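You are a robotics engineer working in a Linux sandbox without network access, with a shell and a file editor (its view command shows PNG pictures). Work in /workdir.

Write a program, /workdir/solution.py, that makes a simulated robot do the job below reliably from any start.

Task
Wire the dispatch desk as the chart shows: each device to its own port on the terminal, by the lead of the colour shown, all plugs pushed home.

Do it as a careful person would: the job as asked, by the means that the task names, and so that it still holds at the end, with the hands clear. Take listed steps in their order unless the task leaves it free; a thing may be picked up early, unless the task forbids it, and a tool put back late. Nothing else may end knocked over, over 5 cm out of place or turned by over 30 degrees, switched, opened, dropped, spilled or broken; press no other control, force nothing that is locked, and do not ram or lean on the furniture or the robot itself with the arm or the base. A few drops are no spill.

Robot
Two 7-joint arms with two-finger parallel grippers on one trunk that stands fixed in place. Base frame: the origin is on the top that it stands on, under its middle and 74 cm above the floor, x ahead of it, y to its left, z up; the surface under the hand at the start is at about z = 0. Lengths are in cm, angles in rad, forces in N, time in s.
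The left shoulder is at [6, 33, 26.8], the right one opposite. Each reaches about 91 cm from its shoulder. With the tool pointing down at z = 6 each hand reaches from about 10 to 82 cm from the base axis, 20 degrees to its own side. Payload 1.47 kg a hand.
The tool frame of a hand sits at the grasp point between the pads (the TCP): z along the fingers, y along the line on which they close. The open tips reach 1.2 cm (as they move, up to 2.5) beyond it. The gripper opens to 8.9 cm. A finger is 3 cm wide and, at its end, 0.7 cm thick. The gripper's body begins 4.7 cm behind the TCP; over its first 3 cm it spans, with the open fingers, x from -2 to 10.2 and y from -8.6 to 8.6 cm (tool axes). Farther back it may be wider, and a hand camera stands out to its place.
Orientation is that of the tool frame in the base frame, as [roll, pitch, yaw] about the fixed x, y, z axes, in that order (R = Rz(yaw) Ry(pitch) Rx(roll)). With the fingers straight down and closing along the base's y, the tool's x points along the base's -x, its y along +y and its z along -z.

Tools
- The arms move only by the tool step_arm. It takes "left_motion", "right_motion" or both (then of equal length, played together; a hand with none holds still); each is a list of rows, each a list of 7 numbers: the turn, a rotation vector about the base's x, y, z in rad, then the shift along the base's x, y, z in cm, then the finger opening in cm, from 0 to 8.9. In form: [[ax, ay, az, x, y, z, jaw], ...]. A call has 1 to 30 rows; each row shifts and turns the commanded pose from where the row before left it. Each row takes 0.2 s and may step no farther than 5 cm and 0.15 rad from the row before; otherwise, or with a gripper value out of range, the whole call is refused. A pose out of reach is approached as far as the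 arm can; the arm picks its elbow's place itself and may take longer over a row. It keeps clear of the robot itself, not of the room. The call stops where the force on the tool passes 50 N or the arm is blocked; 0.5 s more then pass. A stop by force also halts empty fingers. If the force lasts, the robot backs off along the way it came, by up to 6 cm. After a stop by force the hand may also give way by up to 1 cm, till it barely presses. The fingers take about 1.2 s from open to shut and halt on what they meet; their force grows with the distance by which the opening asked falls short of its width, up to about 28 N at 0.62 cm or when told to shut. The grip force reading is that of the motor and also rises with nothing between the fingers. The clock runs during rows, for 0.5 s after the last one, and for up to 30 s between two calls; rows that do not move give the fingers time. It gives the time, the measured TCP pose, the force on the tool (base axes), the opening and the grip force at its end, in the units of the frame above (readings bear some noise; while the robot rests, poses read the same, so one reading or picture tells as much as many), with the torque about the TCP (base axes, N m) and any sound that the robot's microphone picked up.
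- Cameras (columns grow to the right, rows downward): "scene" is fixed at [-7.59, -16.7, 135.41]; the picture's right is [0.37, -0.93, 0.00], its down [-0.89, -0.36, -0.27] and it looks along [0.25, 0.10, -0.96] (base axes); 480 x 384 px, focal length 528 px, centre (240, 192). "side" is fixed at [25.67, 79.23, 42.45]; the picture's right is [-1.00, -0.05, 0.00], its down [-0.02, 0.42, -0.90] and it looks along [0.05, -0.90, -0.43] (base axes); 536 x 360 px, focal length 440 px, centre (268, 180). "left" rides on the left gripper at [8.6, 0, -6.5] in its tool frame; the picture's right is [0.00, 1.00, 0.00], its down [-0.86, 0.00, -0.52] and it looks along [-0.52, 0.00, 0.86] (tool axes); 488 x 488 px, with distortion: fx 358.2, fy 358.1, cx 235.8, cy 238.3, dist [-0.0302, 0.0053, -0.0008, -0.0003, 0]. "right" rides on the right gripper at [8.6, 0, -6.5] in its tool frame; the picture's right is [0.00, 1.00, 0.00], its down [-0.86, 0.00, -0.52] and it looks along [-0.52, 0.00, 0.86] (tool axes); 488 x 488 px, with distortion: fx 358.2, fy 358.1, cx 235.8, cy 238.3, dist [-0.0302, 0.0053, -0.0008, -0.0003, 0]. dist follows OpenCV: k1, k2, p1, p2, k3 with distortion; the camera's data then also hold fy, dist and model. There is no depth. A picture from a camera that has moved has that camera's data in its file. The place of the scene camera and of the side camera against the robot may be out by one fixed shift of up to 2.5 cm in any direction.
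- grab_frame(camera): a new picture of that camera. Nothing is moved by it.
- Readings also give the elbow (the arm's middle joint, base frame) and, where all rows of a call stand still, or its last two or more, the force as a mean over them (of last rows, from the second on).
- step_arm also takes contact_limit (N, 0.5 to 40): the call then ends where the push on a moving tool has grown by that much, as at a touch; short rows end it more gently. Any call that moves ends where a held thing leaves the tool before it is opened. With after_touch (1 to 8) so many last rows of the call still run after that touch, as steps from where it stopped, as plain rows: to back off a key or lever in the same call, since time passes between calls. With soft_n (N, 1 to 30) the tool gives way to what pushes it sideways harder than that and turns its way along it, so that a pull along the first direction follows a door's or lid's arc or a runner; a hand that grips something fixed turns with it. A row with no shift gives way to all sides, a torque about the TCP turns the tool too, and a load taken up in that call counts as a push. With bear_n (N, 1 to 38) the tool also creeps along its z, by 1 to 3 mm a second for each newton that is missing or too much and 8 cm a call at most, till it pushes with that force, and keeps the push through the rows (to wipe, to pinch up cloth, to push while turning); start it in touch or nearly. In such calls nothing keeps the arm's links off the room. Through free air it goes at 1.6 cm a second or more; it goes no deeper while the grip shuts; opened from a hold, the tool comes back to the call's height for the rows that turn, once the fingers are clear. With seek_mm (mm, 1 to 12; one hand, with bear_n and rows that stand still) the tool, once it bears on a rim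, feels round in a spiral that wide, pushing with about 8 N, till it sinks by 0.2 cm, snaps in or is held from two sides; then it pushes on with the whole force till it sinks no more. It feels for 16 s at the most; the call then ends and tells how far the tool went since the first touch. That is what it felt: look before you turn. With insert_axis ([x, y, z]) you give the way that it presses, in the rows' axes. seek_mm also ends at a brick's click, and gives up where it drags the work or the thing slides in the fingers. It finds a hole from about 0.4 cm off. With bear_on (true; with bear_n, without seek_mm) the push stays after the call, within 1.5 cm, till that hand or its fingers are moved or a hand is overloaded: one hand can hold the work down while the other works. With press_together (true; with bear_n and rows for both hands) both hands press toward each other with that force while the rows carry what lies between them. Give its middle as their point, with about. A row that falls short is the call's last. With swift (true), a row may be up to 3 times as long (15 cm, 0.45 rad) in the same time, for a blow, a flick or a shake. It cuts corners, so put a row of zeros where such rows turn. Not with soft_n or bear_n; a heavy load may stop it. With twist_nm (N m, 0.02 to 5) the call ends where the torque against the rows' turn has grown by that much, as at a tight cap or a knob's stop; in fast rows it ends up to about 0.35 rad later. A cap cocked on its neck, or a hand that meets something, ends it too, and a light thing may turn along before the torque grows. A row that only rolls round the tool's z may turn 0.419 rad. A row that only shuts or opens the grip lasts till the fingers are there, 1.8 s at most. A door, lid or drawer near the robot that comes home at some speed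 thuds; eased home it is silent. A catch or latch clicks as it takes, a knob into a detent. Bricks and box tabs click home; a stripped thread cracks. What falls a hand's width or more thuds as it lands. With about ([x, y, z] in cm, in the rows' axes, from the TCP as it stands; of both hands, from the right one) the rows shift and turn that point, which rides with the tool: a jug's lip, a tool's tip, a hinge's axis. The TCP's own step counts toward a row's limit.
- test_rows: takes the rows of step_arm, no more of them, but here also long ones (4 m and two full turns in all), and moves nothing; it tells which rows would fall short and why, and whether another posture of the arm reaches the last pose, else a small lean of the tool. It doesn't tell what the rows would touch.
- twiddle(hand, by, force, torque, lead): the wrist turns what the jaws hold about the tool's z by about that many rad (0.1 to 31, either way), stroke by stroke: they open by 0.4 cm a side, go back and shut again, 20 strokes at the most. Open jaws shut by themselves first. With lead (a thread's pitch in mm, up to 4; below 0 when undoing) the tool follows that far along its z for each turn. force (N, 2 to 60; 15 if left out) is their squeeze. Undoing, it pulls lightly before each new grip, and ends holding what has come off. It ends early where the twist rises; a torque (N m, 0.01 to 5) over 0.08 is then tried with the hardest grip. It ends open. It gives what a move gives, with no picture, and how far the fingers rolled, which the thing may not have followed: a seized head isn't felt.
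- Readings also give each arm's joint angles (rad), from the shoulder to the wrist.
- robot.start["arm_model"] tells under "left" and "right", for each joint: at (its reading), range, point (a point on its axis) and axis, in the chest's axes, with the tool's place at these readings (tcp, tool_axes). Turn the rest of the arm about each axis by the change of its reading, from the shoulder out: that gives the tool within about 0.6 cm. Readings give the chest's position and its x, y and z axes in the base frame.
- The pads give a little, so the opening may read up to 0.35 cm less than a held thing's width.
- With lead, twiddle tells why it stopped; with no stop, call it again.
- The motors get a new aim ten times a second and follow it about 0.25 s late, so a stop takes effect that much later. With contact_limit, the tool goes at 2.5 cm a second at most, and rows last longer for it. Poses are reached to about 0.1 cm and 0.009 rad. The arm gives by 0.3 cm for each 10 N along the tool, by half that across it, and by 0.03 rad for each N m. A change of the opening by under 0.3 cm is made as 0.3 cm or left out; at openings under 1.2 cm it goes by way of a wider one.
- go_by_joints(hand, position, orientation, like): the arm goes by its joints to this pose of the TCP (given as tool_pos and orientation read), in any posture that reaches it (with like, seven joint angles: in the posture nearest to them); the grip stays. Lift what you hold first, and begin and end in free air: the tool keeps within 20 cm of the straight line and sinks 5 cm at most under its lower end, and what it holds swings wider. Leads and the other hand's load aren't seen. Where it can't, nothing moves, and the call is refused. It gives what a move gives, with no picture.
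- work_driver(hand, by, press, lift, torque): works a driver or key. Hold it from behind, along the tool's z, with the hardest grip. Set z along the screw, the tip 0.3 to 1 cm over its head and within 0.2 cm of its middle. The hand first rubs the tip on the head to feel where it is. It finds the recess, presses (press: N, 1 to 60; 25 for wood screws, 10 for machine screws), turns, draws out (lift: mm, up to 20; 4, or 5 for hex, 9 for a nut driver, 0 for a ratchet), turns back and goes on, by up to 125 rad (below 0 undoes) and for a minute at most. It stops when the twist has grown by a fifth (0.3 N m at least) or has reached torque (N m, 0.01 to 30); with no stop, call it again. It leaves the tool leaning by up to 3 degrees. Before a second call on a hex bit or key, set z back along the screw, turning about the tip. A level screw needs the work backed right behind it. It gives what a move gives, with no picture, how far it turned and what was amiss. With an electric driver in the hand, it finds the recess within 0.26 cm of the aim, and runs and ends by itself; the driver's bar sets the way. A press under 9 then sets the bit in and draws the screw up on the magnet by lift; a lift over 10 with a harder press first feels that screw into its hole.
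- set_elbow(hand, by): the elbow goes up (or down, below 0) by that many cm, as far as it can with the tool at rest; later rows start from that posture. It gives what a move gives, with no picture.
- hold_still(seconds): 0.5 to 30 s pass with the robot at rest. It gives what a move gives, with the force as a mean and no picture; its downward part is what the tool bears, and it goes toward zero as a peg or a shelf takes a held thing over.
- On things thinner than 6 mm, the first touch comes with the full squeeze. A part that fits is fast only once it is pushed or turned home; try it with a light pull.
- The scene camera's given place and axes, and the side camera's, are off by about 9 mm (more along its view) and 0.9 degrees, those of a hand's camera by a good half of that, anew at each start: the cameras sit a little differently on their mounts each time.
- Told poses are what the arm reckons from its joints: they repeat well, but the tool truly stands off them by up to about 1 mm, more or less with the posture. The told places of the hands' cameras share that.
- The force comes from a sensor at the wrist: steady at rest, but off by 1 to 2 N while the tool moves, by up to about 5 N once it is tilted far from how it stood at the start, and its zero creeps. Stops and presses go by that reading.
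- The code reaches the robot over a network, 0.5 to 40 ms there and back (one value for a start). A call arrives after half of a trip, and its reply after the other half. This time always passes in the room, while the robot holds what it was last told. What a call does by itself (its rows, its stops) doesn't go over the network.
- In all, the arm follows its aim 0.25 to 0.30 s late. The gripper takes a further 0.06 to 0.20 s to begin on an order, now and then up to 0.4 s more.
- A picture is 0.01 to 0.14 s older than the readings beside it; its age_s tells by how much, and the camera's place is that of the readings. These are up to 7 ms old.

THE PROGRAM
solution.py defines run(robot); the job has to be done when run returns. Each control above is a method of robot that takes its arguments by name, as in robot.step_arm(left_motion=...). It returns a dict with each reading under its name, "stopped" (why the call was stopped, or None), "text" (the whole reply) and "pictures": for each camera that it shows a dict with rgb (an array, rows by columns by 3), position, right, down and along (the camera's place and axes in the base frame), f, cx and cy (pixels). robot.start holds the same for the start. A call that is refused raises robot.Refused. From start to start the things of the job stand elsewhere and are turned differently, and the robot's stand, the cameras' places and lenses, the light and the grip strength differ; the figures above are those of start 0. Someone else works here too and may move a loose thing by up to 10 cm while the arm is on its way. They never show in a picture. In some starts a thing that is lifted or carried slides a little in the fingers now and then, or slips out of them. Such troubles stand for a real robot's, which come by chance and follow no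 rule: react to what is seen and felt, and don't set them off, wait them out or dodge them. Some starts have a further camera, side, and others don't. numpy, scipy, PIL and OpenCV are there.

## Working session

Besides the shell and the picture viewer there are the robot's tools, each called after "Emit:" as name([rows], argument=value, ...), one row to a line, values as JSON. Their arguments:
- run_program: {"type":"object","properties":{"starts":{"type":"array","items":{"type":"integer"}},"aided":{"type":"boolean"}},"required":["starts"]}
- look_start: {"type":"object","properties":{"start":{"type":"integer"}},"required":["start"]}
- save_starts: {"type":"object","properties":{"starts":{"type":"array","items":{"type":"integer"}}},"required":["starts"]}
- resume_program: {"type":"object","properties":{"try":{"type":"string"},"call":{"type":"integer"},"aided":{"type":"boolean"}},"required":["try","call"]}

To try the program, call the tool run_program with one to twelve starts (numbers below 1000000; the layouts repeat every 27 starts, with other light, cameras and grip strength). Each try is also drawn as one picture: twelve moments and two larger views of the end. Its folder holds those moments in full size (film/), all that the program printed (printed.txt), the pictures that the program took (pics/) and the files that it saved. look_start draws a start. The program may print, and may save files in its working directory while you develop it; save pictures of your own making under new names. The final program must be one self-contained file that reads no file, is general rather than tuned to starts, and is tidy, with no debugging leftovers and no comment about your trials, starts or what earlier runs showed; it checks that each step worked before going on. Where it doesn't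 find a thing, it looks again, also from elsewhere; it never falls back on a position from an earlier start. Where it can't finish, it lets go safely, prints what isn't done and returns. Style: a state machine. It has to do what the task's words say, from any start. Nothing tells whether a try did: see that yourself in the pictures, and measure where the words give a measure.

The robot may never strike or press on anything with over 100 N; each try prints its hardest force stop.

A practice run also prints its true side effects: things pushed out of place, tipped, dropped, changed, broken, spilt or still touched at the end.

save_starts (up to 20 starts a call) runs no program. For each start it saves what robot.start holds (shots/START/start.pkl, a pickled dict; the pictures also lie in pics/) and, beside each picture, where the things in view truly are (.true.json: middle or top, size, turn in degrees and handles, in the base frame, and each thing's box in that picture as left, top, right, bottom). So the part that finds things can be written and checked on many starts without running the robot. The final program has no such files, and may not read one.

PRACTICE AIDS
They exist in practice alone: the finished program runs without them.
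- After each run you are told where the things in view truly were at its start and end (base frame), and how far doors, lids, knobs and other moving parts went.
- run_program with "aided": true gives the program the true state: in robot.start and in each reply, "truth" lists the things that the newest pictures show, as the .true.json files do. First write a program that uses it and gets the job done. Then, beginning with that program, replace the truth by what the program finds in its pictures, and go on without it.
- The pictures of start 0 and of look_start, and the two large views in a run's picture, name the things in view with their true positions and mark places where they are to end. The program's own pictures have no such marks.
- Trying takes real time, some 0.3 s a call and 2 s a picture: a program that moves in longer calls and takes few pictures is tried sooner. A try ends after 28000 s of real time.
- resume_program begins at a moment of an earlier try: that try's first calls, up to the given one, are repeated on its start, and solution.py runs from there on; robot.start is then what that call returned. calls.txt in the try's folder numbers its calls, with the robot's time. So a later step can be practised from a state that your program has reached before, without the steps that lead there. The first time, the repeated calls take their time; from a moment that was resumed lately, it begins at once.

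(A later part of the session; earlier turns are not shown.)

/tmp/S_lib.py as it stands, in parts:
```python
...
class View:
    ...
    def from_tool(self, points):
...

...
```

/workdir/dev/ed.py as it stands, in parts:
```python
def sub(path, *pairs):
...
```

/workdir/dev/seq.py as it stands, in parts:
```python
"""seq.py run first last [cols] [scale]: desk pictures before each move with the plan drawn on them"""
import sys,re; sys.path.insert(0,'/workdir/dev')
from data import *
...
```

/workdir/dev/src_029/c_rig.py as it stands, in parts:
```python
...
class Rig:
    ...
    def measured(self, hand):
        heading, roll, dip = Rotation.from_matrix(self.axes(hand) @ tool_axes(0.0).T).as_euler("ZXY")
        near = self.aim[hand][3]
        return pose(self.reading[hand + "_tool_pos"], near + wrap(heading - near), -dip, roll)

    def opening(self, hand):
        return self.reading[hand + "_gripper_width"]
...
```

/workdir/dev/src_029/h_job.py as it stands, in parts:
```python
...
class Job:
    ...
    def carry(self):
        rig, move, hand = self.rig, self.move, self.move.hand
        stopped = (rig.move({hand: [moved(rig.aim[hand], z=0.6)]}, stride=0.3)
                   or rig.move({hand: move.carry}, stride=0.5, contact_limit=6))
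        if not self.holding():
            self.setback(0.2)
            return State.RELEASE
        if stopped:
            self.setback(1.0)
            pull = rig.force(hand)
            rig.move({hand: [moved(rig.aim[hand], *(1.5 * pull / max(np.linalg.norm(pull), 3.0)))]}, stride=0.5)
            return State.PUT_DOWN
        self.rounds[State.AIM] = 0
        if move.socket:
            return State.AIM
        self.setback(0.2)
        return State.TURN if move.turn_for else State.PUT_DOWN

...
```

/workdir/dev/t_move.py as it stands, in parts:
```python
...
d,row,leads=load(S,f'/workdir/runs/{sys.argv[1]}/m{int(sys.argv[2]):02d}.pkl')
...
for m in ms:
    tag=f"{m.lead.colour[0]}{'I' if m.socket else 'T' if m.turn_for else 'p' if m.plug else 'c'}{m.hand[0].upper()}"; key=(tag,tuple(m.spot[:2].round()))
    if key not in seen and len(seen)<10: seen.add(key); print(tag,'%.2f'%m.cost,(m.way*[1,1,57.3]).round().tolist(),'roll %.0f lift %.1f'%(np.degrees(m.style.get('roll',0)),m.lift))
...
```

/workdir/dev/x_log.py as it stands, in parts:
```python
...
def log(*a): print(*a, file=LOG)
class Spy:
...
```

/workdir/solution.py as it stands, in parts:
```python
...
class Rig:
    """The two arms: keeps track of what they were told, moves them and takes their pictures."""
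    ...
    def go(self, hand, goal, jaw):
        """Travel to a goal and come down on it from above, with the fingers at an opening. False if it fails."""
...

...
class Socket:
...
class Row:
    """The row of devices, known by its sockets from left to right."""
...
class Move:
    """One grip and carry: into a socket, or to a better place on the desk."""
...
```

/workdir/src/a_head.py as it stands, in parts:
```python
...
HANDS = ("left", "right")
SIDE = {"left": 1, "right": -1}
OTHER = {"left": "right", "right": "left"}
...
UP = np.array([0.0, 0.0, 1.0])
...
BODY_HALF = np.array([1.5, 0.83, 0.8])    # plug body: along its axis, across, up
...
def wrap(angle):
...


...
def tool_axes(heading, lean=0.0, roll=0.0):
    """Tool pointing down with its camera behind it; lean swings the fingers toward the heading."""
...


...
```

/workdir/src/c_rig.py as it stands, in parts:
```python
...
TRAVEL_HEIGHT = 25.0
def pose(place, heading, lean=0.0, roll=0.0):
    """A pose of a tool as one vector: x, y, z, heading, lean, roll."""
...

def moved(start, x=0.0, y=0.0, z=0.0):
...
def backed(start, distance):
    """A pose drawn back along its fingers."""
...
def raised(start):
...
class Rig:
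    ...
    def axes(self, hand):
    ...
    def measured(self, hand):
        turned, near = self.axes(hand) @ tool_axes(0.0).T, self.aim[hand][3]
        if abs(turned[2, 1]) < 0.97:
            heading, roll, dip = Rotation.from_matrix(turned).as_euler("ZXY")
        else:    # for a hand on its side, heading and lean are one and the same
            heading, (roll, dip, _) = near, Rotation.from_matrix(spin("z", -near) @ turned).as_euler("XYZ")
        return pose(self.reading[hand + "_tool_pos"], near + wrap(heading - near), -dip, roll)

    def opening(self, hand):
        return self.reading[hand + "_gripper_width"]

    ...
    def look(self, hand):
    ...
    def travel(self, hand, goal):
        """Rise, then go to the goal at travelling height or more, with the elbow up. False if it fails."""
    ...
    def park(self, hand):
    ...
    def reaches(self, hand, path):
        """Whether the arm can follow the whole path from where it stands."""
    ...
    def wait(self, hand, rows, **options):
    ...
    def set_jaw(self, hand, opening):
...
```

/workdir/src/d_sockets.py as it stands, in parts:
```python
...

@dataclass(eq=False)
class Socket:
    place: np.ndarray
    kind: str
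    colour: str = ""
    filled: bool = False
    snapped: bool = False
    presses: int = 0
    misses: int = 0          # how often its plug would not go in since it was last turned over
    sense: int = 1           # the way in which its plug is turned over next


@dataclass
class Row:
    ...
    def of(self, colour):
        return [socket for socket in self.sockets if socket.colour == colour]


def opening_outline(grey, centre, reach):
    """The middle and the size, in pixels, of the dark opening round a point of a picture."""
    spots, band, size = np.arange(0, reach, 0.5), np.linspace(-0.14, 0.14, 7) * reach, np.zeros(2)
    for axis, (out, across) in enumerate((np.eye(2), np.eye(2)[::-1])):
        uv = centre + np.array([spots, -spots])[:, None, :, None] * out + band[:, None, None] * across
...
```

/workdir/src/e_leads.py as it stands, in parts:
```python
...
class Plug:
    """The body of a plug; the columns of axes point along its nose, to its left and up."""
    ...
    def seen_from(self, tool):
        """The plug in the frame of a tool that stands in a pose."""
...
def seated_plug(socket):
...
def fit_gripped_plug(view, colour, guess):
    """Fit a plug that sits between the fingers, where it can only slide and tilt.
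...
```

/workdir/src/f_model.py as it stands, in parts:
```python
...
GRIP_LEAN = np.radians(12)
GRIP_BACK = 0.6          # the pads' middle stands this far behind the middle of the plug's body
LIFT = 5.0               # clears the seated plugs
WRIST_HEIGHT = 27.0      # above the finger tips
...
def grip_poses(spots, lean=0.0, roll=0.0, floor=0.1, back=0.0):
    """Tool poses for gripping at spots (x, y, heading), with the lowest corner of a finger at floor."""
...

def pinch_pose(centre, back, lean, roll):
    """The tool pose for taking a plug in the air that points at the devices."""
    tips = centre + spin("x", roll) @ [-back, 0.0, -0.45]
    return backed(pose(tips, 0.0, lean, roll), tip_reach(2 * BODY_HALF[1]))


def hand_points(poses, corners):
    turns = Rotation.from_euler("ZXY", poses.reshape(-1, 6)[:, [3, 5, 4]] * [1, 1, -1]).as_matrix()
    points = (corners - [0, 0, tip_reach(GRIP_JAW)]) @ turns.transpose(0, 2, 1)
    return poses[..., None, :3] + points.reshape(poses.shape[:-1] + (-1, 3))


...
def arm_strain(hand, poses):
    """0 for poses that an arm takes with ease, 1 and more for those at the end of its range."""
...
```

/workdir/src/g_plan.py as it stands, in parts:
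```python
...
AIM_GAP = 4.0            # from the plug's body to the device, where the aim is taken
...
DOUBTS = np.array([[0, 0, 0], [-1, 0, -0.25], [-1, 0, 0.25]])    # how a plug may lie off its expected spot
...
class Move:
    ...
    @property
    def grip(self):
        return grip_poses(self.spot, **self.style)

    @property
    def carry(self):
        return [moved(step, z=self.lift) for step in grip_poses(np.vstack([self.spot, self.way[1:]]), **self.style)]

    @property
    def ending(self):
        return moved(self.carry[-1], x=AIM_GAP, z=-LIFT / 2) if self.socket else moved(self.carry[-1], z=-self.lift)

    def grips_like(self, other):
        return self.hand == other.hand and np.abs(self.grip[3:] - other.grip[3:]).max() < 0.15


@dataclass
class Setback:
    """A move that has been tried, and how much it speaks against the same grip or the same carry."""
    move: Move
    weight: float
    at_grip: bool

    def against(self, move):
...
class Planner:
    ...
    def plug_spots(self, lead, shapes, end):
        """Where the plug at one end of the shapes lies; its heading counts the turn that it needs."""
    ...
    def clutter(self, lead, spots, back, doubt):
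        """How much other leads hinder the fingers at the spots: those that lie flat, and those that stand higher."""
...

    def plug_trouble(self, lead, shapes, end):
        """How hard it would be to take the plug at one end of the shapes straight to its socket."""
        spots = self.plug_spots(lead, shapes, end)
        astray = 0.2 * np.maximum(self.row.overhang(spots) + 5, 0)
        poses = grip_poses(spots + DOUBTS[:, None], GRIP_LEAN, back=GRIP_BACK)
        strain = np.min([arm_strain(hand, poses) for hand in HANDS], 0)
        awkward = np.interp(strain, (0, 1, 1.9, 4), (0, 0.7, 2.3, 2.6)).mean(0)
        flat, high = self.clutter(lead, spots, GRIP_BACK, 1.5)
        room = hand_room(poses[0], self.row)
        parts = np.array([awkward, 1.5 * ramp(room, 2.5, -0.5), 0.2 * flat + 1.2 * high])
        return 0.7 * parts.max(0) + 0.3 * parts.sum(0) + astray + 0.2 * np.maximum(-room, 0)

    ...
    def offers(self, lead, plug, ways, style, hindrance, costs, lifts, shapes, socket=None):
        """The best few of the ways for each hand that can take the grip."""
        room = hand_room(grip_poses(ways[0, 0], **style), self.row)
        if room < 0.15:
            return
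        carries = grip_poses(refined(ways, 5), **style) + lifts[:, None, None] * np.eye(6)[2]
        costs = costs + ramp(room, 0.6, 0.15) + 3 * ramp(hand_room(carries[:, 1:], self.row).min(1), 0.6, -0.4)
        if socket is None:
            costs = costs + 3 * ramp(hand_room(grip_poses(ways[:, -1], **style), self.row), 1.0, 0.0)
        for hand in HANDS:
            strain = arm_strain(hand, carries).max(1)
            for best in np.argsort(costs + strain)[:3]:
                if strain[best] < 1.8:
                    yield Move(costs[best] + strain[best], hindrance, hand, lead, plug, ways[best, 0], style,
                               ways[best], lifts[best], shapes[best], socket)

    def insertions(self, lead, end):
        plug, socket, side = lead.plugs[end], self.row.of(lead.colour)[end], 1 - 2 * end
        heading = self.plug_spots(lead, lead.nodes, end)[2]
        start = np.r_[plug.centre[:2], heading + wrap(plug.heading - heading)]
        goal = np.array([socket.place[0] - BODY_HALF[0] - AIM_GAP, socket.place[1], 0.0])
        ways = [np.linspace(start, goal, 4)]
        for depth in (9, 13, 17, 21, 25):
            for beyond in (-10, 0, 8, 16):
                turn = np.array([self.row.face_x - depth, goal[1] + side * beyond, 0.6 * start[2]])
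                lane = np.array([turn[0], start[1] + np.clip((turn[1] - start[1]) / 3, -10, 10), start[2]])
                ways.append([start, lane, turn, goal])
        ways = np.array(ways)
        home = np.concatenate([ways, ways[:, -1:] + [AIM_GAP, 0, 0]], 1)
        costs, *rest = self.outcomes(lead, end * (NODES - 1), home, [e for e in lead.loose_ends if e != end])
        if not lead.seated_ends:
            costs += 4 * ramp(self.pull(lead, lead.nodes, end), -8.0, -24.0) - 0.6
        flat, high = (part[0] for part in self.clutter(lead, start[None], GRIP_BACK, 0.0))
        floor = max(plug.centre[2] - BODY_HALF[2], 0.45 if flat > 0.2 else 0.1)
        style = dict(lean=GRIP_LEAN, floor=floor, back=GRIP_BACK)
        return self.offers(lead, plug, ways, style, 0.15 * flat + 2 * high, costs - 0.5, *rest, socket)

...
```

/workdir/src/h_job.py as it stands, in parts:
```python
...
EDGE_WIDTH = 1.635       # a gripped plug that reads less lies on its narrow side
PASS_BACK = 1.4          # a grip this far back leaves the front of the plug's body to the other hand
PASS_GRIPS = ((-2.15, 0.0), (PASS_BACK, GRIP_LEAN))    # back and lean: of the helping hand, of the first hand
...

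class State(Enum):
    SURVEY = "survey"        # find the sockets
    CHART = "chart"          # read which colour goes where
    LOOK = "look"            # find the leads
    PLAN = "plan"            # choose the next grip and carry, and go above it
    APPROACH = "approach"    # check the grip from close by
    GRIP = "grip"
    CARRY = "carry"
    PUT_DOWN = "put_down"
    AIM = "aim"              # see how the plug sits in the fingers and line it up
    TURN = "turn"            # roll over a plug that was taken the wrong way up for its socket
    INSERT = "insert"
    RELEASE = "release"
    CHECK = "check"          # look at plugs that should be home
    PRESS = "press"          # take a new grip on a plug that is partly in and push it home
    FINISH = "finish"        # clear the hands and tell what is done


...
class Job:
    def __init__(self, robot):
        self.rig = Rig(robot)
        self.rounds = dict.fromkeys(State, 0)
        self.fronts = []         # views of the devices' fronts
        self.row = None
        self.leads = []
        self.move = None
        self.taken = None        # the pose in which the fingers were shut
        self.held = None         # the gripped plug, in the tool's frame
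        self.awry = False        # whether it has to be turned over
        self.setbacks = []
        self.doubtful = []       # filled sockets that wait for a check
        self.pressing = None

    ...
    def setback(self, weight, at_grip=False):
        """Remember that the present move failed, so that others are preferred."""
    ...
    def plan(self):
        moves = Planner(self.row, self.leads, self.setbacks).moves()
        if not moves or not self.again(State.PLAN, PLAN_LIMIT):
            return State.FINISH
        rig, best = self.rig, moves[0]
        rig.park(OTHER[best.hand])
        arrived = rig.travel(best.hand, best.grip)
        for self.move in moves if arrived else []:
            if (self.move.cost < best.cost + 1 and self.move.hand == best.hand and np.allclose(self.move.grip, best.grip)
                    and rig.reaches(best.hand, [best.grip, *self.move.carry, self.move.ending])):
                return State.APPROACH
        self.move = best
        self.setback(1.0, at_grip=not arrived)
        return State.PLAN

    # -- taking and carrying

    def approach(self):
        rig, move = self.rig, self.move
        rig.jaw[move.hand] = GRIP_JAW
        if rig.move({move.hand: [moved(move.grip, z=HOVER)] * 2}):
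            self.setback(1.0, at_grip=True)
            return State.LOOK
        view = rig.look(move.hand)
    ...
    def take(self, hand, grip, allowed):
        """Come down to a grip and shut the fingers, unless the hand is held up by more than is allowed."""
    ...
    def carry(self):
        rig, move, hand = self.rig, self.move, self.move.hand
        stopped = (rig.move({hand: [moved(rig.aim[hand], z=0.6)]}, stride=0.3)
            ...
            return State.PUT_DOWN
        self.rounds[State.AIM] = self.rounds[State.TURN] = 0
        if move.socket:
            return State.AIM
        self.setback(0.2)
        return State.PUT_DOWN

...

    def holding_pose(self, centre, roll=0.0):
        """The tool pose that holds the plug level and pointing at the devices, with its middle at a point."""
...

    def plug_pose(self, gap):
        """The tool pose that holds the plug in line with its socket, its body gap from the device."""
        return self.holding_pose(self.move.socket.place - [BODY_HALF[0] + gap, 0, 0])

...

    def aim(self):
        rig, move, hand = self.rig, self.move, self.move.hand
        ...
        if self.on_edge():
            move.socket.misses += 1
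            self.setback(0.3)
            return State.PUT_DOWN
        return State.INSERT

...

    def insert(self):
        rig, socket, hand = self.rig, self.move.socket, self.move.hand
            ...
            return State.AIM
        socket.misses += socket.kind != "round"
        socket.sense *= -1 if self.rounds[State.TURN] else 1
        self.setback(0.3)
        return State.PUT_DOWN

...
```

```bash
cd /workdir; cp -r src dev/src_pre_s1; cat > /tmp/p.py <<'EOF'
import sys; sys.path.insert(0,'/workdir/dev')
from ed import sub
sub('src/c_rig.py',
 (('        turned, near = self.axes(hand)','    def opening'),
'''        heading, roll, dip = Rotation.from_matrix(self.axes(hand) @ tool_axes(0.0).T).as_euler("ZXY")
        near = self.aim[hand][3]
        return pose(self.reading[hand + "_tool_pos"], near + wrap(heading - near), -dip, roll)

'''))
sub('src/d_sockets.py',
 (('    misses: int = 0 ','@dataclass\nclass Row'),
'''    misses: int = 0          # how often its plug would not go in
    awry: bool = False       # whether its plug needs a quarter turn about its own axis


'''),
 ('''        return [socket for socket in self.sockets if socket.colour == colour]
''','''        return [socket for socket in self.sockets if socket.colour == colour]

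    def meeting(self, socket):
        """Where the plug for a socket changes hands: within the cable's reach of its other socket."""
        middle = np.mean([other.place[1] for other in self.of(socket.colour)])
        return np.array([self.face_x - 7, 0.3 * socket.place[1] + 0.7 * middle, 12.0])
'''))
sub('src/f_model.py',
 (('def pinch_pose','def hand_points'),
'''def held_lean(held):
    """The lean at which a tool holds a plug level; held is the plug in the tool's frame."""
    return np.arctan2(held.axes[2, 0], -held.axes[0, 0])


def holding_pose(held, centre, heading=0.0, roll=0.0):
    """The tool pose that holds a plug level, with its middle at a point."""
    angles = heading, held_lean(held), roll
    return pose(centre - tool_axes(*angles) @ held.centre, *angles)


'''),
 ('''LIFT = 5.0 ''','''FRONT_GRIP = dict(lean=0.0, back=-2.15)                      # takes only the front of the body, and so leaves ...
REAR_GRIP = dict(lean=GRIP_LEAN, back=1.35, floor=0.0)       # ... room for the other hand
LIFT = 5.0 '''))
sub('src/g_plan.py',
 ('''    def plug_trouble(self, lead, shapes, end):''','''    def grip_for(self, socket):
        return FRONT_GRIP if socket.awry else dict(lean=GRIP_LEAN, back=GRIP_BACK)

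    def seating_strain(self, hand, socket):
        """The strain at a socket on the arm that plugs in what a hand picks up."""
        return arm_strain(OTHER[hand] if socket.awry else hand, grip_poses(socket.place * [1, 1, 0], GRIP_LEAN, back=3.0))

    def plug_trouble(self, lead, shapes, end):'''),
 ('''        spots = self.plug_spots(lead, shapes, end)
        astray''','''        spots, socket = self.plug_spots(lead, shapes, end), self.row.of(lead.colour)[end]
        astray'''),
 ('''        poses = grip_poses(spots + DOUBTS[:, None], GRIP_LEAN, back=GRIP_BACK)
        strain = np.min([arm_strain(hand, poses) for hand in HANDS], 0)
''','''        style = self.grip_for(socket)
        poses = grip_poses(spots + DOUBTS[:, None], **style)
        strain = np.min([np.maximum(arm_strain(hand, poses), self.seating_strain(hand, socket)) for hand in HANDS], 0)
'''),
 ('self.clutter(lead, spots, GRIP_BACK, 1.5)','self.clutter(lead, spots, style["back"], 1.5)'),
 ('''            strain = arm_strain(hand, carries).max(1)
''','''            strain = arm_strain(hand, carries).max(1, initial=self.seating_strain(hand, socket) if socket else 0.0)
'''),
 ('''        goal = np.array([socket.place[0] - BODY_HALF[0] - AIM_GAP, socket.place[1], 0.0])
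''','''        seat = seated_plug(socket).centre * [1, 1, 0]
        goal = self.row.meeting(socket) * [1, 1, 0] if socket.awry else seat - [AIM_GAP, 0, 0]
'''),
 ('''        home = np.concatenate([ways, ways[:, -1:] + [AIM_GAP, 0, 0]], 1)
''','''        home = np.concatenate([ways, np.tile(seat, (len(ways), 1, 1))], 1)
'''),
 ('''        flat, high = (part[0] for part in self.clutter(lead, start[None], GRIP_BACK, 0.0))
        floor = max(plug.centre[2] - BODY_HALF[2], 0.45 if flat > 0.2 else 0.1)
        style = dict(lean=GRIP_LEAN, floor=floor, back=GRIP_BACK)
''','''        style = self.grip_for(socket)
        flat, high = (part[0] for part in self.clutter(lead, start[None], style["back"], 0.0))
        style = dict(style, floor=max(plug.centre[2] - BODY_HALF[2], 0.45 if flat > 0.2 else 0.1))
'''))
sub('src/h_job.py',
 (('PASS_BACK = 1.4','\n\nclass State'),
'''PASS_ROLL = np.radians(45)       # of each hand toward its own side, when a plug changes hands
PASS_HEADING = np.radians(13)    # keeps both wrists away from the arms' feet
PASS_JAW = 3.2
'''),
 ('# roll over a plug that was taken the wrong way up for its socket','# turn a plug that lay on its narrow side'),
 ('''        self.move = None
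''','''        self.move = None
        self.hand = None         # the hand at work
'''),
 ('''        self.awry = False        # whether it has to be turned over
''',''),
 ('''                    and rig.reaches(best.hand, [best.grip, *self.move.carry, self.move.ending])):
''','''                    and rig.reaches(best.hand, [best.grip, *self.move.carry, self.move.ending])):
                self.hand = best.hand
'''),
 (('    def grip(self):','    def carry(self):'),
'''    def grip(self):
        move = self.move
        if not (self.take(self.hand, move.grip, 0.6 if move.plug else 0.2) and self.holding()):
            self.setback(0.8, at_grip=True)
            return State.RELEASE
        if move.socket and not move.socket.awry and self.on_edge():
            move.socket.awry = True
            return State.RELEASE
        if move.plug:
            self.held = self.held.seen_from(self.taken)
        return State.CARRY

    def holding(self):
        """Whether the fingers hold what they came for; a plug that goes straight to its socket must sit square."""
        move, width = self.move, self.rig.opening(self.hand)
        square = move.socket and not move.socket.awry
        return 1.45 < width < (1.85 if square else 2.25) if move.plug else 0.12 < width < 0.6

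    def on_edge(self):
        return self.move.socket.kind != "round" and self.rig.opening(self.hand) < EDGE_WIDTH

'''),
 ('''        self.rounds[State.AIM] = self.rounds[State.TURN] = 0
        if move.socket:
            return State.AIM
''','''        self.rounds[State.AIM] = 0
        if move.socket:
            return State.TURN if move.socket.awry else State.AIM
'''),
 (('    def holding_pose(self','    def plug_pose'),''),
 ('return self.holding_pose(self.move.socket.place','return holding_pose(self.held, self.move.socket.place'),
 (('    def aim(self):','    def insert(self):'),
'''    def see_held(self):
        """Look at how the plug sits in the fingers. False if it can't be made out."""
        view = self.rig.look(self.hand)
        guess = Plug(view.from_tool(self.held.centre * [1, 0, 1]), view.tool_axes @ tool_axes(0.0, held_lean(self.held)).T)
        seen = fit_gripped_plug(view, self.move.lead.colour, guess)
        if seen.quality > 0.35:
            self.held = Plug((seen.centre - view.tool_place) @ view.tool_axes * [1, 0, 1], view.tool_axes.T @ seen.axes)
        return seen.quality > 0.35

    def aim(self):
        stopped = self.rig.move({self.hand: [self.plug_pose(AIM_GAP)] * 2}, stride=0.5, contact_limit=6)
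        if not self.holding():
            return State.RELEASE
        if stopped or not self.see_held() or not np.radians(1) < held_lean(self.held) < np.radians(30):
            self.setback(0.3)
            return State.PUT_DOWN
        return State.INSERT

    def pass_over(self, centre):
        """Let the free hand take the plug at a point, and draw back the hand that is left empty."""
        rig, giver, taker = self.rig, self.hand, OTHER[self.hand]
        heading, roll = SIDE[giver] * PASS_HEADING, SIDE[giver] * PASS_ROLL
        grip = grip_poses(np.zeros(3), **REAR_GRIP)
        held = Plug(BODY_HALF * UP, np.eye(3)).seen_from(grip)
        goal = holding_pose(held, centre, heading, roll)
        rig.jaw[taker] = PASS_JAW
        if (rig.move({giver: [holding_pose(self.held, centre, heading, -roll)]}, stride=0.5, contact_limit=10)
                or rig.move({taker: [backed(goal, 5.0)]}, stride=1.5)):
            return
        if not rig.move({taker: [goal] * 2}, stride=0.5, contact_limit=4):
            rig.set_jaw(taker, 0.0)
            rig.wait(taker, 2)
        if 1.45 < rig.opening(taker) < 2.25:
            self.hand, self.held, self.taken = taker, held, grip
        empty = OTHER[self.hand]
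        rig.set_jaw(empty, PASS_JAW)
        rig.wait(empty, 1)
        rig.move({empty: [backed(rig.aim[empty], 5.0)]}, stride=1.0)

    def turn(self):
        """Pass the plug to the other hand, which meets the first at a right angle.

        Merely put down on its broad side, a plug is thrown back by the twist in its cable.
        """
        rig, socket, giver = self.rig, self.move.socket, self.hand
        centre = self.row.meeting(socket)
        aside = {hand: raised(pose(centre + [0, 20 * SIDE[hand], 0], 0.0)) for hand in HANDS}
        self.setback(0.3)
        if not rig.move({giver: [holding_pose(self.held, centre)]}, stride=0.5, contact_limit=6) and self.holding():
            self.see_held()
            if rig.travel(OTHER[giver], aside[OTHER[giver]]):
                self.pass_over(centre)
        empty = OTHER[self.hand]
        if rig.aim[empty][2] < TRAVEL_HEIGHT - 1:
            rig.move({empty: [aside[empty]]}, stride=1.5)
        rig.park(empty)
        upright = [holding_pose(self.held, centre), moved(self.plug_pose(AIM_GAP), z=3.0)]
        if self.hand == giver:
            rig.move({giver: upright[:1]}, stride=0.5, contact_limit=10)
            return State.PUT_DOWN
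        socket.awry = False
        stopped = rig.move({self.hand: upright}, stride=0.5, contact_limit=10)
        return State.PUT_DOWN if stopped or not self.holding() or self.on_edge() else State.AIM

'''),
 ('''        socket.misses += socket.kind != "round"
        socket.sense *= -1 if self.rounds[State.TURN] else 1
''','''        socket.misses += 1
        socket.awry = socket.kind != "round" and socket.misses % 3 == 2
'''))
s=open('/workdir/src/h_job.py').read()
i=s.index('    # -- taking and carrying')
t=s[i:]
t=t.replace('rig, move, hand = self.rig, self.move, self.move.hand','rig, move, hand = self.rig, self.move, self.hand').replace('self.move.hand','self.hand').replace('move.hand','self.hand')
open('/workdir/src/h_job.py','w').write(s[:i]+t)
EOF
python3 /tmp/p.py; sed -i "s/'T' if m.turn_for else //" dev/t_move.py; grep -n "\.hand" src/h_job.py; diff dev/src_029/c_rig.py src/c_rig.py; sed -n 1,40p dev/seq.py; cat dev/data.py | head -40
```

```text
54:        self.hand = None         # the hand at work
123:            for hand in [] if views else self.hands_in_turn():
143:        rig.park(OTHER[best.hand])
144:        arrived = rig.travel(best.hand, best.grip)
146:            if (self.move.cost < best.cost + 1 and self.move.hand == best.hand and np.allclose(self.move.grip, best.grip)
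147:                    and rig.reaches(best.hand, [best.grip, *self.move.carry, self.move.ending])):
148:                self.hand = best.hand
158:        rig.jaw[self.hand] = GRIP_JAW
159:        if rig.move({self.hand: [moved(move.grip, z=HOVER)] * 2}):
162:        view = rig.look(self.hand)
195:        if not (self.take(self.hand, move.grip, 0.6 if move.plug else 0.2) and self.holding()):
207:        move, width = self.move, self.rig.opening(self.hand)
212:        return self.move.socket.kind != "round" and self.rig.opening(self.hand) < EDGE_WIDTH
215:        rig, move, hand = self.rig, self.move, self.hand
233:        rig, move, hand = self.rig, self.move, self.hand
245:        rig, hand = self.rig, self.hand
272:        return self.plug_pose(0.0)[0] - self.rig.measured(self.hand)[0]
293:        view = self.rig.look(self.hand)
301:        stopped = self.rig.move({self.hand: [self.plug_pose(AIM_GAP)] * 2}, stride=0.5, contact_limit=6)
311:        rig, giver, taker = self.rig, self.hand, OTHER[self.hand]
324:            self.hand, self.held, self.taken = taker, held, grip
325:        empty = OTHER[self.hand]
335:        rig, socket, giver = self.rig, self.move.socket, self.hand
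343:        empty = OTHER[self.hand]
348:        if self.hand == giver:
352:        stopped = rig.move({self.hand: upright}, stride=0.5, contact_limit=10)
356:        rig, socket, hand = self.rig, self.move.socket, self.hand
421:        for hand in self.hands_in_turn():
16a17,21
> def backed(start, distance):
>     """A pose drawn back along its fingers."""
>     return moved(start, *(-distance * tool_axes(*start[3:])[:, 2]))
> 
> 
"""seq.py run first last [cols] [scale]: desk pictures before each move with the plan drawn on them"""
import sys,re; sys.path.insert(0,'/workdir/dev')
from data import *
def load(S,f):
    d=pickle.load(open(f,'rb')); so=[S.Socket(**{k:v for k,v in s.items() if k not in("turn","turns")}) for s in d["sockets"]]; row=S.Row(so); leads=[]
    for l in d['leads']:
        leads.append(S.Lead(l['colour'],[S.Plug(c,a,socket=row.of(l['colour'])[e] if st else None) for e,(c,a,st) in enumerate(l['plugs'])],l['path'],set(l['under'])))
    return d,row,leads
def looks(S,run,pic,n=6):
    m=pickle.load(open(run+'/mounts.pkl','rb'))
    fs=[f for f in sorted(glob.glob(run+'/p*_look.pkl')) if int(re.search(r'/p(\d+)_',f).group(1))<pic]
    fs.sort(key=lambda f:int(re.search(r'/p(\d+)_',f).group(1)))
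    return [view(S,f,m) for f in fs[-n:]]
def desk(S,run,k,res=0.2,marks=True):
    d,row,leads=load(S,f'{run}/m{k:02d}.pkl'); im,px=draw_desk(S,looks(S,run,d['pic']),[],row.middle,res)
    if marks:
        cv2.polylines(im,[np.array([px(p) for p in d['way']])],False,(255,0,255),1); cv2.circle(im,px(d['way'][0]),7,(255,0,255),1)
        for p in d['shape']: cv2.circle(im,px(p),1,(0,0,0),-1)
    miss=''.join(c[0] for c in S.COLOURS if c not in [l.colour for l in leads])
    return im[5:,20:-20],f"{k} {d['tag']} {d['cost']:.1f} {'-'+miss if miss else ''}"
if __name__=='__main__':
    S=lib(); run='/workdir/runs/'+sys.argv[1]; ks=[k for k in range(int(sys.argv[2]),int(sys.argv[3])+1) if os.path.exists(f'{run}/m{k:02d}.pkl')]
    res=float(sys.argv[5]) if len(sys.argv)>5 else 0.2
    ims,labs=zip(*[desk(S,run,k,res) for k in ks]); montage([i.copy() for i in ims],int(sys.argv[4]) if len(sys.argv)>4 else 3,1.0,'/workdir/dev/v/m.png',labels=labs)
import sys,os; sys.path.insert(0,'/workdir/dev')
from ld import *
def mounts(S,run):
    f=run+'/mounts.pkl'
    if os.path.exists(f): return pickle.load(open(f,'rb'))
    m={}
    for h in ('left','right'):
        vs=[view(S,x) for x in sorted(glob.glob(run+f'/p*_{h}_front.pkl'))]
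        m[h],q=S.calibrate_mount(vs); m[h+'q']=q
    pickle.dump(m,open(f,'wb')); return m
def views(S,run,tag):
    m=mounts(S,run)
    return [view(S,x,m) for x in sorted(glob.glob(run+f'/p*_{tag}.pkl'))]
RUNS=['/workdir/runs/008_start0']+[f'/workdir/runs/009_start{i}' for i in range(1,13)]
import json
NOSE=dict(yellow=1.3,white=1.0,red=.9,green=.9,blue=.9)
def true_plugs(things,col):
    out=[]
    for t in things:
        if t['name']==col+' plug':
            h=np.radians(t['yaw']+90); out.append((np.array(t['centre'])+(1-NOSE[col])/2*np.array([np.cos(h),np.sin(h),0]),h,t))
    return out
COL=dict(red=(0,0,255),yellow=(0,220,255),green=(0,200,0),blue=(255,80,0),white=(255,255,255))
def draw_desk(S,vs,leads,y0,res=0.1):
    Y,X=np.meshgrid(np.arange(y0+62,y0-62,-res),np.arange(44,2,-res)); P=np.stack([X,Y,np.full_like(Y,.3)],-1)
    best=np.full(Y.shape,1e9); im=np.zeros(Y.shape+(3,),np.uint8)
    for v in vs:
        d=np.where(v.warp(v.clear_of_fingers(),P)>0,np.abs(Y-v.place[1]),1e9); k=d<best; best[k]=d[k]; im[k]=v.warp(v.rgb,P)[k]
    im=im[...,::-1].copy(); px=lambda p:(int((y0+62-p[1])/res),int((44-p[0])/res))
    for l in leads:
        if l is None: continue
        for p in l.path[::6]: cv2.circle(im,px(p),1,(0,0,0),-1)
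        for p in l.plugs: cv2.arrowedLine(im,px(p.centre),px(p.centre+4*p.axes[:,0]),(255,0,255),1,tipLength=.3)
    return im,px
```

```bash
cd /workdir; cat > /tmp/p.py <<'EOF'
import sys; sys.path.insert(0,'/workdir/dev')
from ed import sub
sub('src/h_job.py',
 (('''        """Whether the fingers hold what''','    def on_edge'),
'''        """Whether the fingers hold what they came for; a tilted plug or hand makes the grip wider."""
        move, width = self.move, self.rig.opening(self.hand)
        tilted = move.socket.awry if move.socket else move.style["roll"]
        return 1.45 < width < (2.25 if tilted else 1.85) if move.plug else 0.12 < width < 0.6

'''),
 ('socket.misses % 3 == 2','socket.misses % 2 == 0'))
EOF
python3 /tmp/p.py
cat > dev/x_exp.py <<'EOF'

def run(robot):
    spy = Spy(robot); job = Job(spy); rig = job.rig
    real = Rig.opening
    Rig.opening = lambda s, h: 1.7 if s.jaw.get(h) == 0 else real(s, h)
    Job.see_held = lambda s: True
    for hand, y, other in CASES[abs(robot.start['left_tool_pos'][0] - 44.1) > 0.01]:
        rig.park(OTHER[hand])
        socket = Socket(np.array([39.0, y, 3.4]), 'slot', 'red', awry=True)
        job.row = Row([socket, Socket(np.array([39.0, other, 3.4]), 'slot', 'red')])
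        centre = job.row.meeting(socket)
        job.taken = grip_poses(np.zeros(3), **FRONT_GRIP)
        job.held = Plug(BODY_HALF * UP, np.eye(3)).seen_from(job.taken)
        g = holding_pose(job.held, centre * [1, 1, 0.7])
        ok = rig.go(hand, g, 0.0)
        job.hand = hand
        job.move = Move(0, 0, hand, None, True, None, {}, None, 0, None, socket)
        log('CASE', hand, y, centre); t = spy.last['clock']; n = len(rig.heard)
        print(hand, y, centre[1].round(), ok, 'strain', arm_strain(hand, g).round(1), job.turn(), job.hand, round(spy.last['clock'] - t), [w for w in ('leant', 'out of reach', 'would meet', 'stopped') if w in rig.heard[n:]])
CASES = [[('left', -41.5, -11), ('left', -33, -3), ('left', -7, -37), ('left', -17, 0), ('left', 0, -17), ('left', 3, -3), ('left', 7, 19), ('left', 19, 7), ('left', 11, 23)],
         [('right', 37.5, 7.6), ('right', 29, 0), ('right', 19, 7), ('right', 7, 19), ('right', 0, -17), ('right', -17, 0), ('right', -7, -37), ('right', -11, -41), ('right', 3, 0)]]
EOF
python3 dev/build.py dev/x_log.py dev/x_exp.py; python3 -c "import ast;ast.parse(open('solution.py').read())"; python3 -m pyflakes solution.py | head
```

```text
python3.13: No module named pyflakes
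```

Emit:
run_program(starts=[0,1])

```text
start 0: the program ran to its end; ended at 330 s after 145 calls; force stops 0; side effects: none; picture: runs/037_start0/film.png
truly, at the start (base frame, cm): blue lead middle [33.5, -5.5, 0.5]; blue plug middle [35.4, 17.7, 0.8], turned -6.0 degrees; blue plug middle [30.3, -28.5, 0.8], turned 171.0 degrees; green lead middle [17.1, -25.1, 0.3]; green plug middle [14.7, -7.3, 0.8], turned 8.0 degrees; green plug middle [19.5, -42.9, 0.8], turned -172.0 degrees; red lead middle [34.5, 8.3, 0.3]; red plug middle [32.4, 26.0, 0.8], turned 6.0 degrees; red plug middle [36.4, -9.5, 0.8], turned -175.0 degrees; white lead middle [32.3, -16.5, 0.3]; white plug middle [31.5, 2.5, 0.8], turned -6.0 degrees; white plug middle [32.6, -35.4, 0.8], turned 170.0 degrees; yellow lead middle [21.5, 15.0, 0.3]; yellow plug middle [22.7, 34.6, 0.8], turned -4.0 degrees; yellow plug middle [20.2, -4.6, 0.8], turned 176.0 degrees; wiring chart middle [64.2, -3.5, 13.3], turned -92.0 degrees
truly, at the end (base frame, cm): blue lead middle [33.5, -5.5, 0.5]; blue plug middle [35.4, 17.7, 0.8], turned -6.0 degrees; blue plug middle [30.3, -28.5, 0.8], turned 171.0 degrees; green lead middle [17.1, -25.1, 0.3]; green plug middle [14.7, -7.3, 0.8], turned 8.0 degrees; green plug middle [19.5, -42.9, 0.8], turned -172.0 degrees; red lead middle [34.5, 8.3, 0.3]; red plug middle [32.4, 26.0, 0.8], turned 6.0 degrees; red plug middle [36.4, -9.5, 0.8], turned -175.0 degrees; white lead middle [32.3, -16.5, 0.3]; white plug middle [31.5, 2.5, 0.8], turned -6.0 degrees; white plug middle [32.6, -35.4, 0.8], turned 170.0 degrees; yellow lead middle [21.5, 15.0, 0.3]; yellow plug middle [22.7, 34.6, 0.8], turned -4.0 degrees; yellow plug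 middle [20.2, -4.6, 0.8], turned 176.0 degrees; wiring chart middle [64.2, -3.5, 13.3], turned -92.0 degrees
left -41.5 -31.0 False strain 0.9 State.PUT_DOWN left 23 []
left -33 -22.0 True strain 0.0 State.AIM right 31 []
left -7 -18.0 True strain 0.0 State.AIM right 33 []
left -17 -11.0 True strain 0.0 State.AIM right 32 []
left 0 -6.0 True strain 0.0 State.AIM right 32 []
left 3 1.0 True strain 0.0 State.AIM right 28 []
left 7 11.0 True strain 0.0 State.AIM right 28 []
left 19 15.0 True strain 0.0 State.PUT_DOWN right 28 ['out of reach']
left 11 15.0 True strain 0.0 State.PUT_DOWN right 28 ['out of reach']

start 1: the program ran to its end; ended at 340 s after 154 calls; force stops 0; side effects: none; picture: runs/037_start1/film.png
truly, at the start (base frame, cm): blue lead middle [27.3, 2.3, 0.3]; blue plug middle [27.5, 25.6, 0.8], turned 0.0 degrees; blue plug middle [25.9, -20.9, 0.8], turned 172.0 degrees; green lead middle [30.3, -36.0, 0.3]; green plug middle [35.3, -18.9, 0.8], turned -6.0 degrees; green plug middle [24.6, -53.1, 0.8], turned 166.0 degrees; red lead middle [34.1, 15.4, 0.3]; red plug middle [33.6, 33.3, 0.8], turned 1.0 degrees; red plug middle [34.5, -2.6, 0.8], turned -179.0 degrees; white lead middle [31.9, -30.8, 0.4]; white plug middle [31.0, -11.5, 0.8], turned 1.0 degrees; white plug middle [31.3, -49.9, 0.8], turned 168.0 degrees; yellow lead middle [24.7, 25.8, 0.3]; yellow plug middle [30.4, 44.6, 0.8], turned -17.0 degrees; yellow plug middle [19.1, 7.0, 0.8], turned 163.0 degrees; wiring chart middle [64.0, -1.1, 13.3], turned -91.0 degrees
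truly, at the end (base frame, cm): blue lead middle [27.3, 2.3, 0.3]; blue plug middle [27.5, 25.6, 0.8], turned 0.0 degrees; blue plug middle [25.9, -20.9, 0.8], turned 172.0 degrees; green lead middle [30.3, -36.0, 0.3]; green plug middle [35.3, -18.9, 0.8], turned -6.0 degrees; green plug middle [24.6, -53.1, 0.8], turned 166.0 degrees; red lead middle [34.1, 15.4, 0.3]; red plug middle [33.6, 33.3, 0.8], turned 1.0 degrees; red plug middle [34.5, -2.6, 0.8], turned -179.0 degrees; white lead middle [31.9, -30.8, 0.4]; white plug middle [31.0, -11.5, 0.8], turned 1.0 degrees; white plug middle [31.3, -49.9, 0.8], turned 168.0 degrees; yellow lead middle [24.7, 25.8, 0.3]; yellow plug middle [30.4, 44.6, 0.8], turned -17.0 degrees; yellow plug middle [19.1, 7.0, 0.8], turned 163.0 degrees; wiring chart middle [64.0, -1.1, 13.3], turned -91.0 degrees
right 37.5 27.0 True strain 0.0 State.AIM left 31 []
right 29 19.0 True strain 0.0 State.AIM left 32 []
right 19 15.0 True strain 0.0 State.AIM left 30 []
right 7 11.0 True strain 0.0 State.AIM left 31 []
right 0 -6.0 True strain 0.0 State.AIM left 28 []
right -17 -11.0 True strain 0.0 State.PUT_DOWN left 26 ['out of reach']
right -7 -18.0 True strain 0.0 State.PUT_DOWN left 26 ['out of reach']
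right -11 -22.0 True strain 0.0 State.PUT_DOWN left 28 ['out of reach']
right 3 2.0 True strain 0.0 State.AIM left 28 []
```

```bash
cd /workdir; grep -n -A14 "CASE left -41.5" runs/037_start0/log.txt | cut -c1-330; head -8 runs/037_start0/log.txt | cut -c1-300; echo; grep -A32 "CASE left 19" runs/037_start0/log.txt | cut -c1-300 | grep -B3 -A1 "reach"; grep -A32 "CASE right -17" runs/037_start1/log.txt | cut -c1-300 | grep -B3 -A1 "reach"
```

```text
2:CASE left -41.5 [ 32.   -30.82  12.  ]
3-   #3 [9.3] l [41.11, -0.1, 22.45] h0.0 l-0.0 r-0.0 F[0.1, 0.1, 0.0] w8.88 q[0.8, 0.0, -0.1, 2.0, 0.0, 1.1, -2.4] {'contact_limit': 6}  (11s)
4-   #4 [15.9] l [38.12, -14.24, 18.24] h0.0 l-0.0 r-0.0 F[0.0, 0.1, 0.0] w8.88 q[0.9, 0.4, 0.1, 1.7, -0.0, 1.1, -2.2] {'contact_limit': 6}  (11s)
5-   #5 [22.5] l [35.03, -28.3, 14.06] h0.0 l-0.0 r-0.0 F[0.2, 0.1, -0.1] w8.88 q[1.1, 0.8, 0.1, 1.1, -0.0, 1.2, -2.0] {'contact_limit': 6}  (11s)
6-   #6 [24.4] l [34.48, -31.1, 13.18] h0.0 l-0.0 r-0.0 F[0.0, 0.2, -0.2] w8.88 q[1.1, 1.0, 0.1, 0.8, -0.1, 1.3, -2.0] {'contact_limit': 6}  (3s)
7-   #7 [25.4] l [34.21, -30.86, 13.71] h0.0 l-0.0 r-0.1 F[0.0, 0.1, -0.2] w8.88 q[1.1, 1.0, 0.1, 0.9, -0.1, 1.3, -2.0] {'contact_limit': 10}  (2s)
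8-   #8 [26.5] l [34.14, -30.73, 21.19] h0.0 l-0.0 r-0.1 F[0.2, 0.1, 0.1] w8.88 q[1.1, 1.1, 0.0, 0.4, -0.0, 1.6, -2.0]   (2s)
9-        ['left hand out of reach, approached as far as the arm can: row 3 (row 3: the arm is stretched; short by 3.8 cm and 0.0 rad)']
10-   #9 [28.2] go_by_jointsl [34.18, -22.48, 24.99] h-0.1 l0.1 r-0.1 F[-0.2, -0.1, 0.0] w8.88 q[1.1, 0.5, 0.1, 1.2, -0.0, 1.4, -2.0] {'hand': 'left', 'position': [34.15, -22.5, 25.0], 'like': [np.float64(1.101399589615957), -0.2, 0.0, 2.3, 0.0, 1.0, np.float64(-2.0401930639738364)], 'orientation': [3.141592653589793, 0.0, 3.141
11-   #10 [29.8] l [34.13, -22.5, 10.05] h-0.1 l0.0 r0.2 F[-0.1, 0.1, -0.4] w0.0 q[1.0, 0.6, 0.1, 1.5, -0.1, 1.0, -2.0]   (3s)
12-CASE left -33 [ 32.  -22.5  12. ]
13-   #11 [32.0] l [34.18, -22.52, 13.66] h-0.1 l0.0 r0.1 F[0.1, 0.0, -0.3] w0.0 q[1.0, 0.6, 0.1, 1.5, -0.1, 1.1, -2.0] {'contact_limit': 6}  (4s)
14-   #12 [33.5] go_by_jointsr [32.03, -42.45, 24.95] h-0.0 l-0.3 r0.1 F[0.3, 0.1, 0.2] w8.88 q[0.4, -0.8, -0.6, 2.6, -0.4, 1.4, -3.1] {'hand': 'right', 'position': [32.0, -42.5, 25.0], 'like': [np.float64(-0.35031421223540216), -0.2, 0.0, 2.3, 0.0, 1.0, np.float64(-2.9)], 'orientation': [3.141592653589793, 0.0, 3.14159265358979
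15-   #13 [35.7] l [33.88, -20.85, 13.19] h13.1 l0.2 r-44.8 F[0.1, -0.1, -0.7] w0.0 q[0.3, 0.5, 0.9, 2.2, 0.6, -0.2, -2.5] {'contact_limit': 10}  (5s)
16-   #14 [38.6] r [30.28, -27.74, 16.7] h12.9 l11.9 r45.1 F[-0.4, -0.5, 0.0] w3.21 q[0.7, -1.4, -1.3, 2.9, -0.5, 1.1, -3.1]   (6s)
   #1 [2.7] go_by_jointsr [21.94, -51.96, 37.99] h-70.0 l-0.1 r0.2 F[-0.3, -0.2, 0.0] w8.88 q[-0.3, -0.8, -0.3, 2.2, -0.2, 1.7, -2.5] {'hand': 'right', 'position': [22.0, -52.0, 38.0], 'like': [np.float64(-0.870903457075653), -0.2, 0.0, 2.3, 0.0, 1.0, np.float64(-2.7907656342694156)], 'orientation':
CASE left -41.5 [ 32.   -30.82  12.  ]
   #3 [9.3] l [41.11, -0.1, 22.45] h0.0 l-0.0 r-0.0 F[0.1, 0.1, 0.0] w8.88 q[0.8, 0.0, -0.1, 2.0, 0.0, 1.1, -2.4] {'contact_limit': 6}  (11s)
   #4 [15.9] l [38.12, -14.24, 18.24] h0.0 l-0.0 r-0.0 F[0.0, 0.1, 0.0] w8.88 q[0.9, 0.4, 0.1, 1.7, -0.0, 1.1, -2.2] {'contact_limit': 6}  (11s)
   #5 [22.5] l [35.03, -28.3, 14.06] h0.0 l-0.0 r-0.0 F[0.2, 0.1, -0.1] w8.88 q[1.1, 0.8, 0.1, 1.1, -0.0, 1.2, -2.0] {'contact_limit': 6}  (11s)
   #6 [24.4] l [34.48, -31.1, 13.18] h0.0 l-0.0 r-0.0 F[0.0, 0.2, -0.2] w8.88 q[1.1, 1.0, 0.1, 0.8, -0.1, 1.3, -2.0] {'contact_limit': 6}  (3s)
   #7 [25.4] l [34.21, -30.86, 13.71] h0.0 l-0.0 r-0.1 F[0.0, 0.1, -0.2] w8.88 q[1.1, 1.0, 0.1, 0.9, -0.1, 1.3, -2.0] {'contact_limit': 10}  (2s)
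   #8 [26.5] l [34.14, -30.73, 21.19] h0.0 l-0.0 r-0.1 F[0.2, 0.1, 0.1] w8.88 q[1.1, 1.1, 0.0, 0.4, -0.0, 1.6, -2.0]   (2s)

   #125 [287.6] l [32.04, 34.72, 25.06] h-0.0 l-0.1 r-0.2 F[0.3, 0.5, 0.0] w3.21 q[0.7, -0.9, -0.5, 2.6, -0.4, 1.4, -2.8]   (5s)
   #126 [289.4] go_by_jointsl [21.98, 51.94, 38.03] h70.1 l-0.3 r-0.1 F[0.2, 0.8, 0.1] w3.21 q[-0.3, -0.8, -0.3, 2.2, -0.2, 1.7, -2.5] {'hand': 'left', 'position': [22.0, 52.0, 38.0], 'like': [np.float64(-0.870903457075653), -0.2, 0.0, 2.3, 0.0, 1.0, np.float64(-2.7907656342694156)], 'orientation': 
   #127 [292.6] r [30.21, 14.57, 13.74] h1.9 l11.9 r6.0 F[-0.4, 0.6, 0.1] w0.0 q[3.1, -1.0, -1.6, 2.0, -1.3, 1.3, -1.2] {'contact_limit': 10}  (6s)
        ['right hand out of reach, approached as far as the arm can: row 8 (row 8: joint 1 at its end (1 is at the shoulder); short by 0.2 cm and 0.105 rad)']
   #128 [294.6] r [30.29, 14.6, 24.95] h1.9 l11.9 r6.0 F[-0.1, 0.8, 0.2] w0.0 q[3.0, -0.9, -1.4, 1.9, -1.1, 1.4, -1.4]   (3s)
   #101 [223.0] r [31.96, -30.95, 25.07] h0.0 l-0.0 r0.0 F[-0.2, 0.1, -0.2] w3.21 q[0.6, -0.8, -0.4, 2.6, -0.3, 1.4, -2.7]   (4s)
   #102 [224.8] go_by_jointsr [22.04, -51.98, 38.0] h-70.1 l-0.1 r-0.1 F[-0.1, -0.1, -0.4] w3.21 q[-0.3, -0.8, -0.3, 2.2, -0.2, 1.7, -2.5] {'hand': 'right', 'position': [22.0, -52.0, 38.0], 'like': [np.float64(-0.870903457075653), -0.2, 0.0, 2.3, 0.0, 1.0, np.float64(-2.7907656342694156)], 'orientat
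   #103 [227.7] l [30.74, -12.11, 12.81] h0.4 l12.2 r-0.4 F[0.0, -0.1, 0.3] w0.0 q[3.1, -1.1, -1.6, 2.0, -1.3, 1.4, -1.2] {'contact_limit': 10}  (4s)
        ['left hand out of reach, approached as far as the arm can: row 12 (row 12: joint 1 at its end (1 is at the shoulder); short by 0.4 cm and 0.0 rad)']
   #104 [228.9] l [30.66, -12.04, 25.01] h0.3 l12.1 r-0.4 F[-0.5, 0.2, 0.3] w0.0 q[3.0, -0.9, -1.4, 1.8, -1.1, 1.6, -1.3]   (2s)
```

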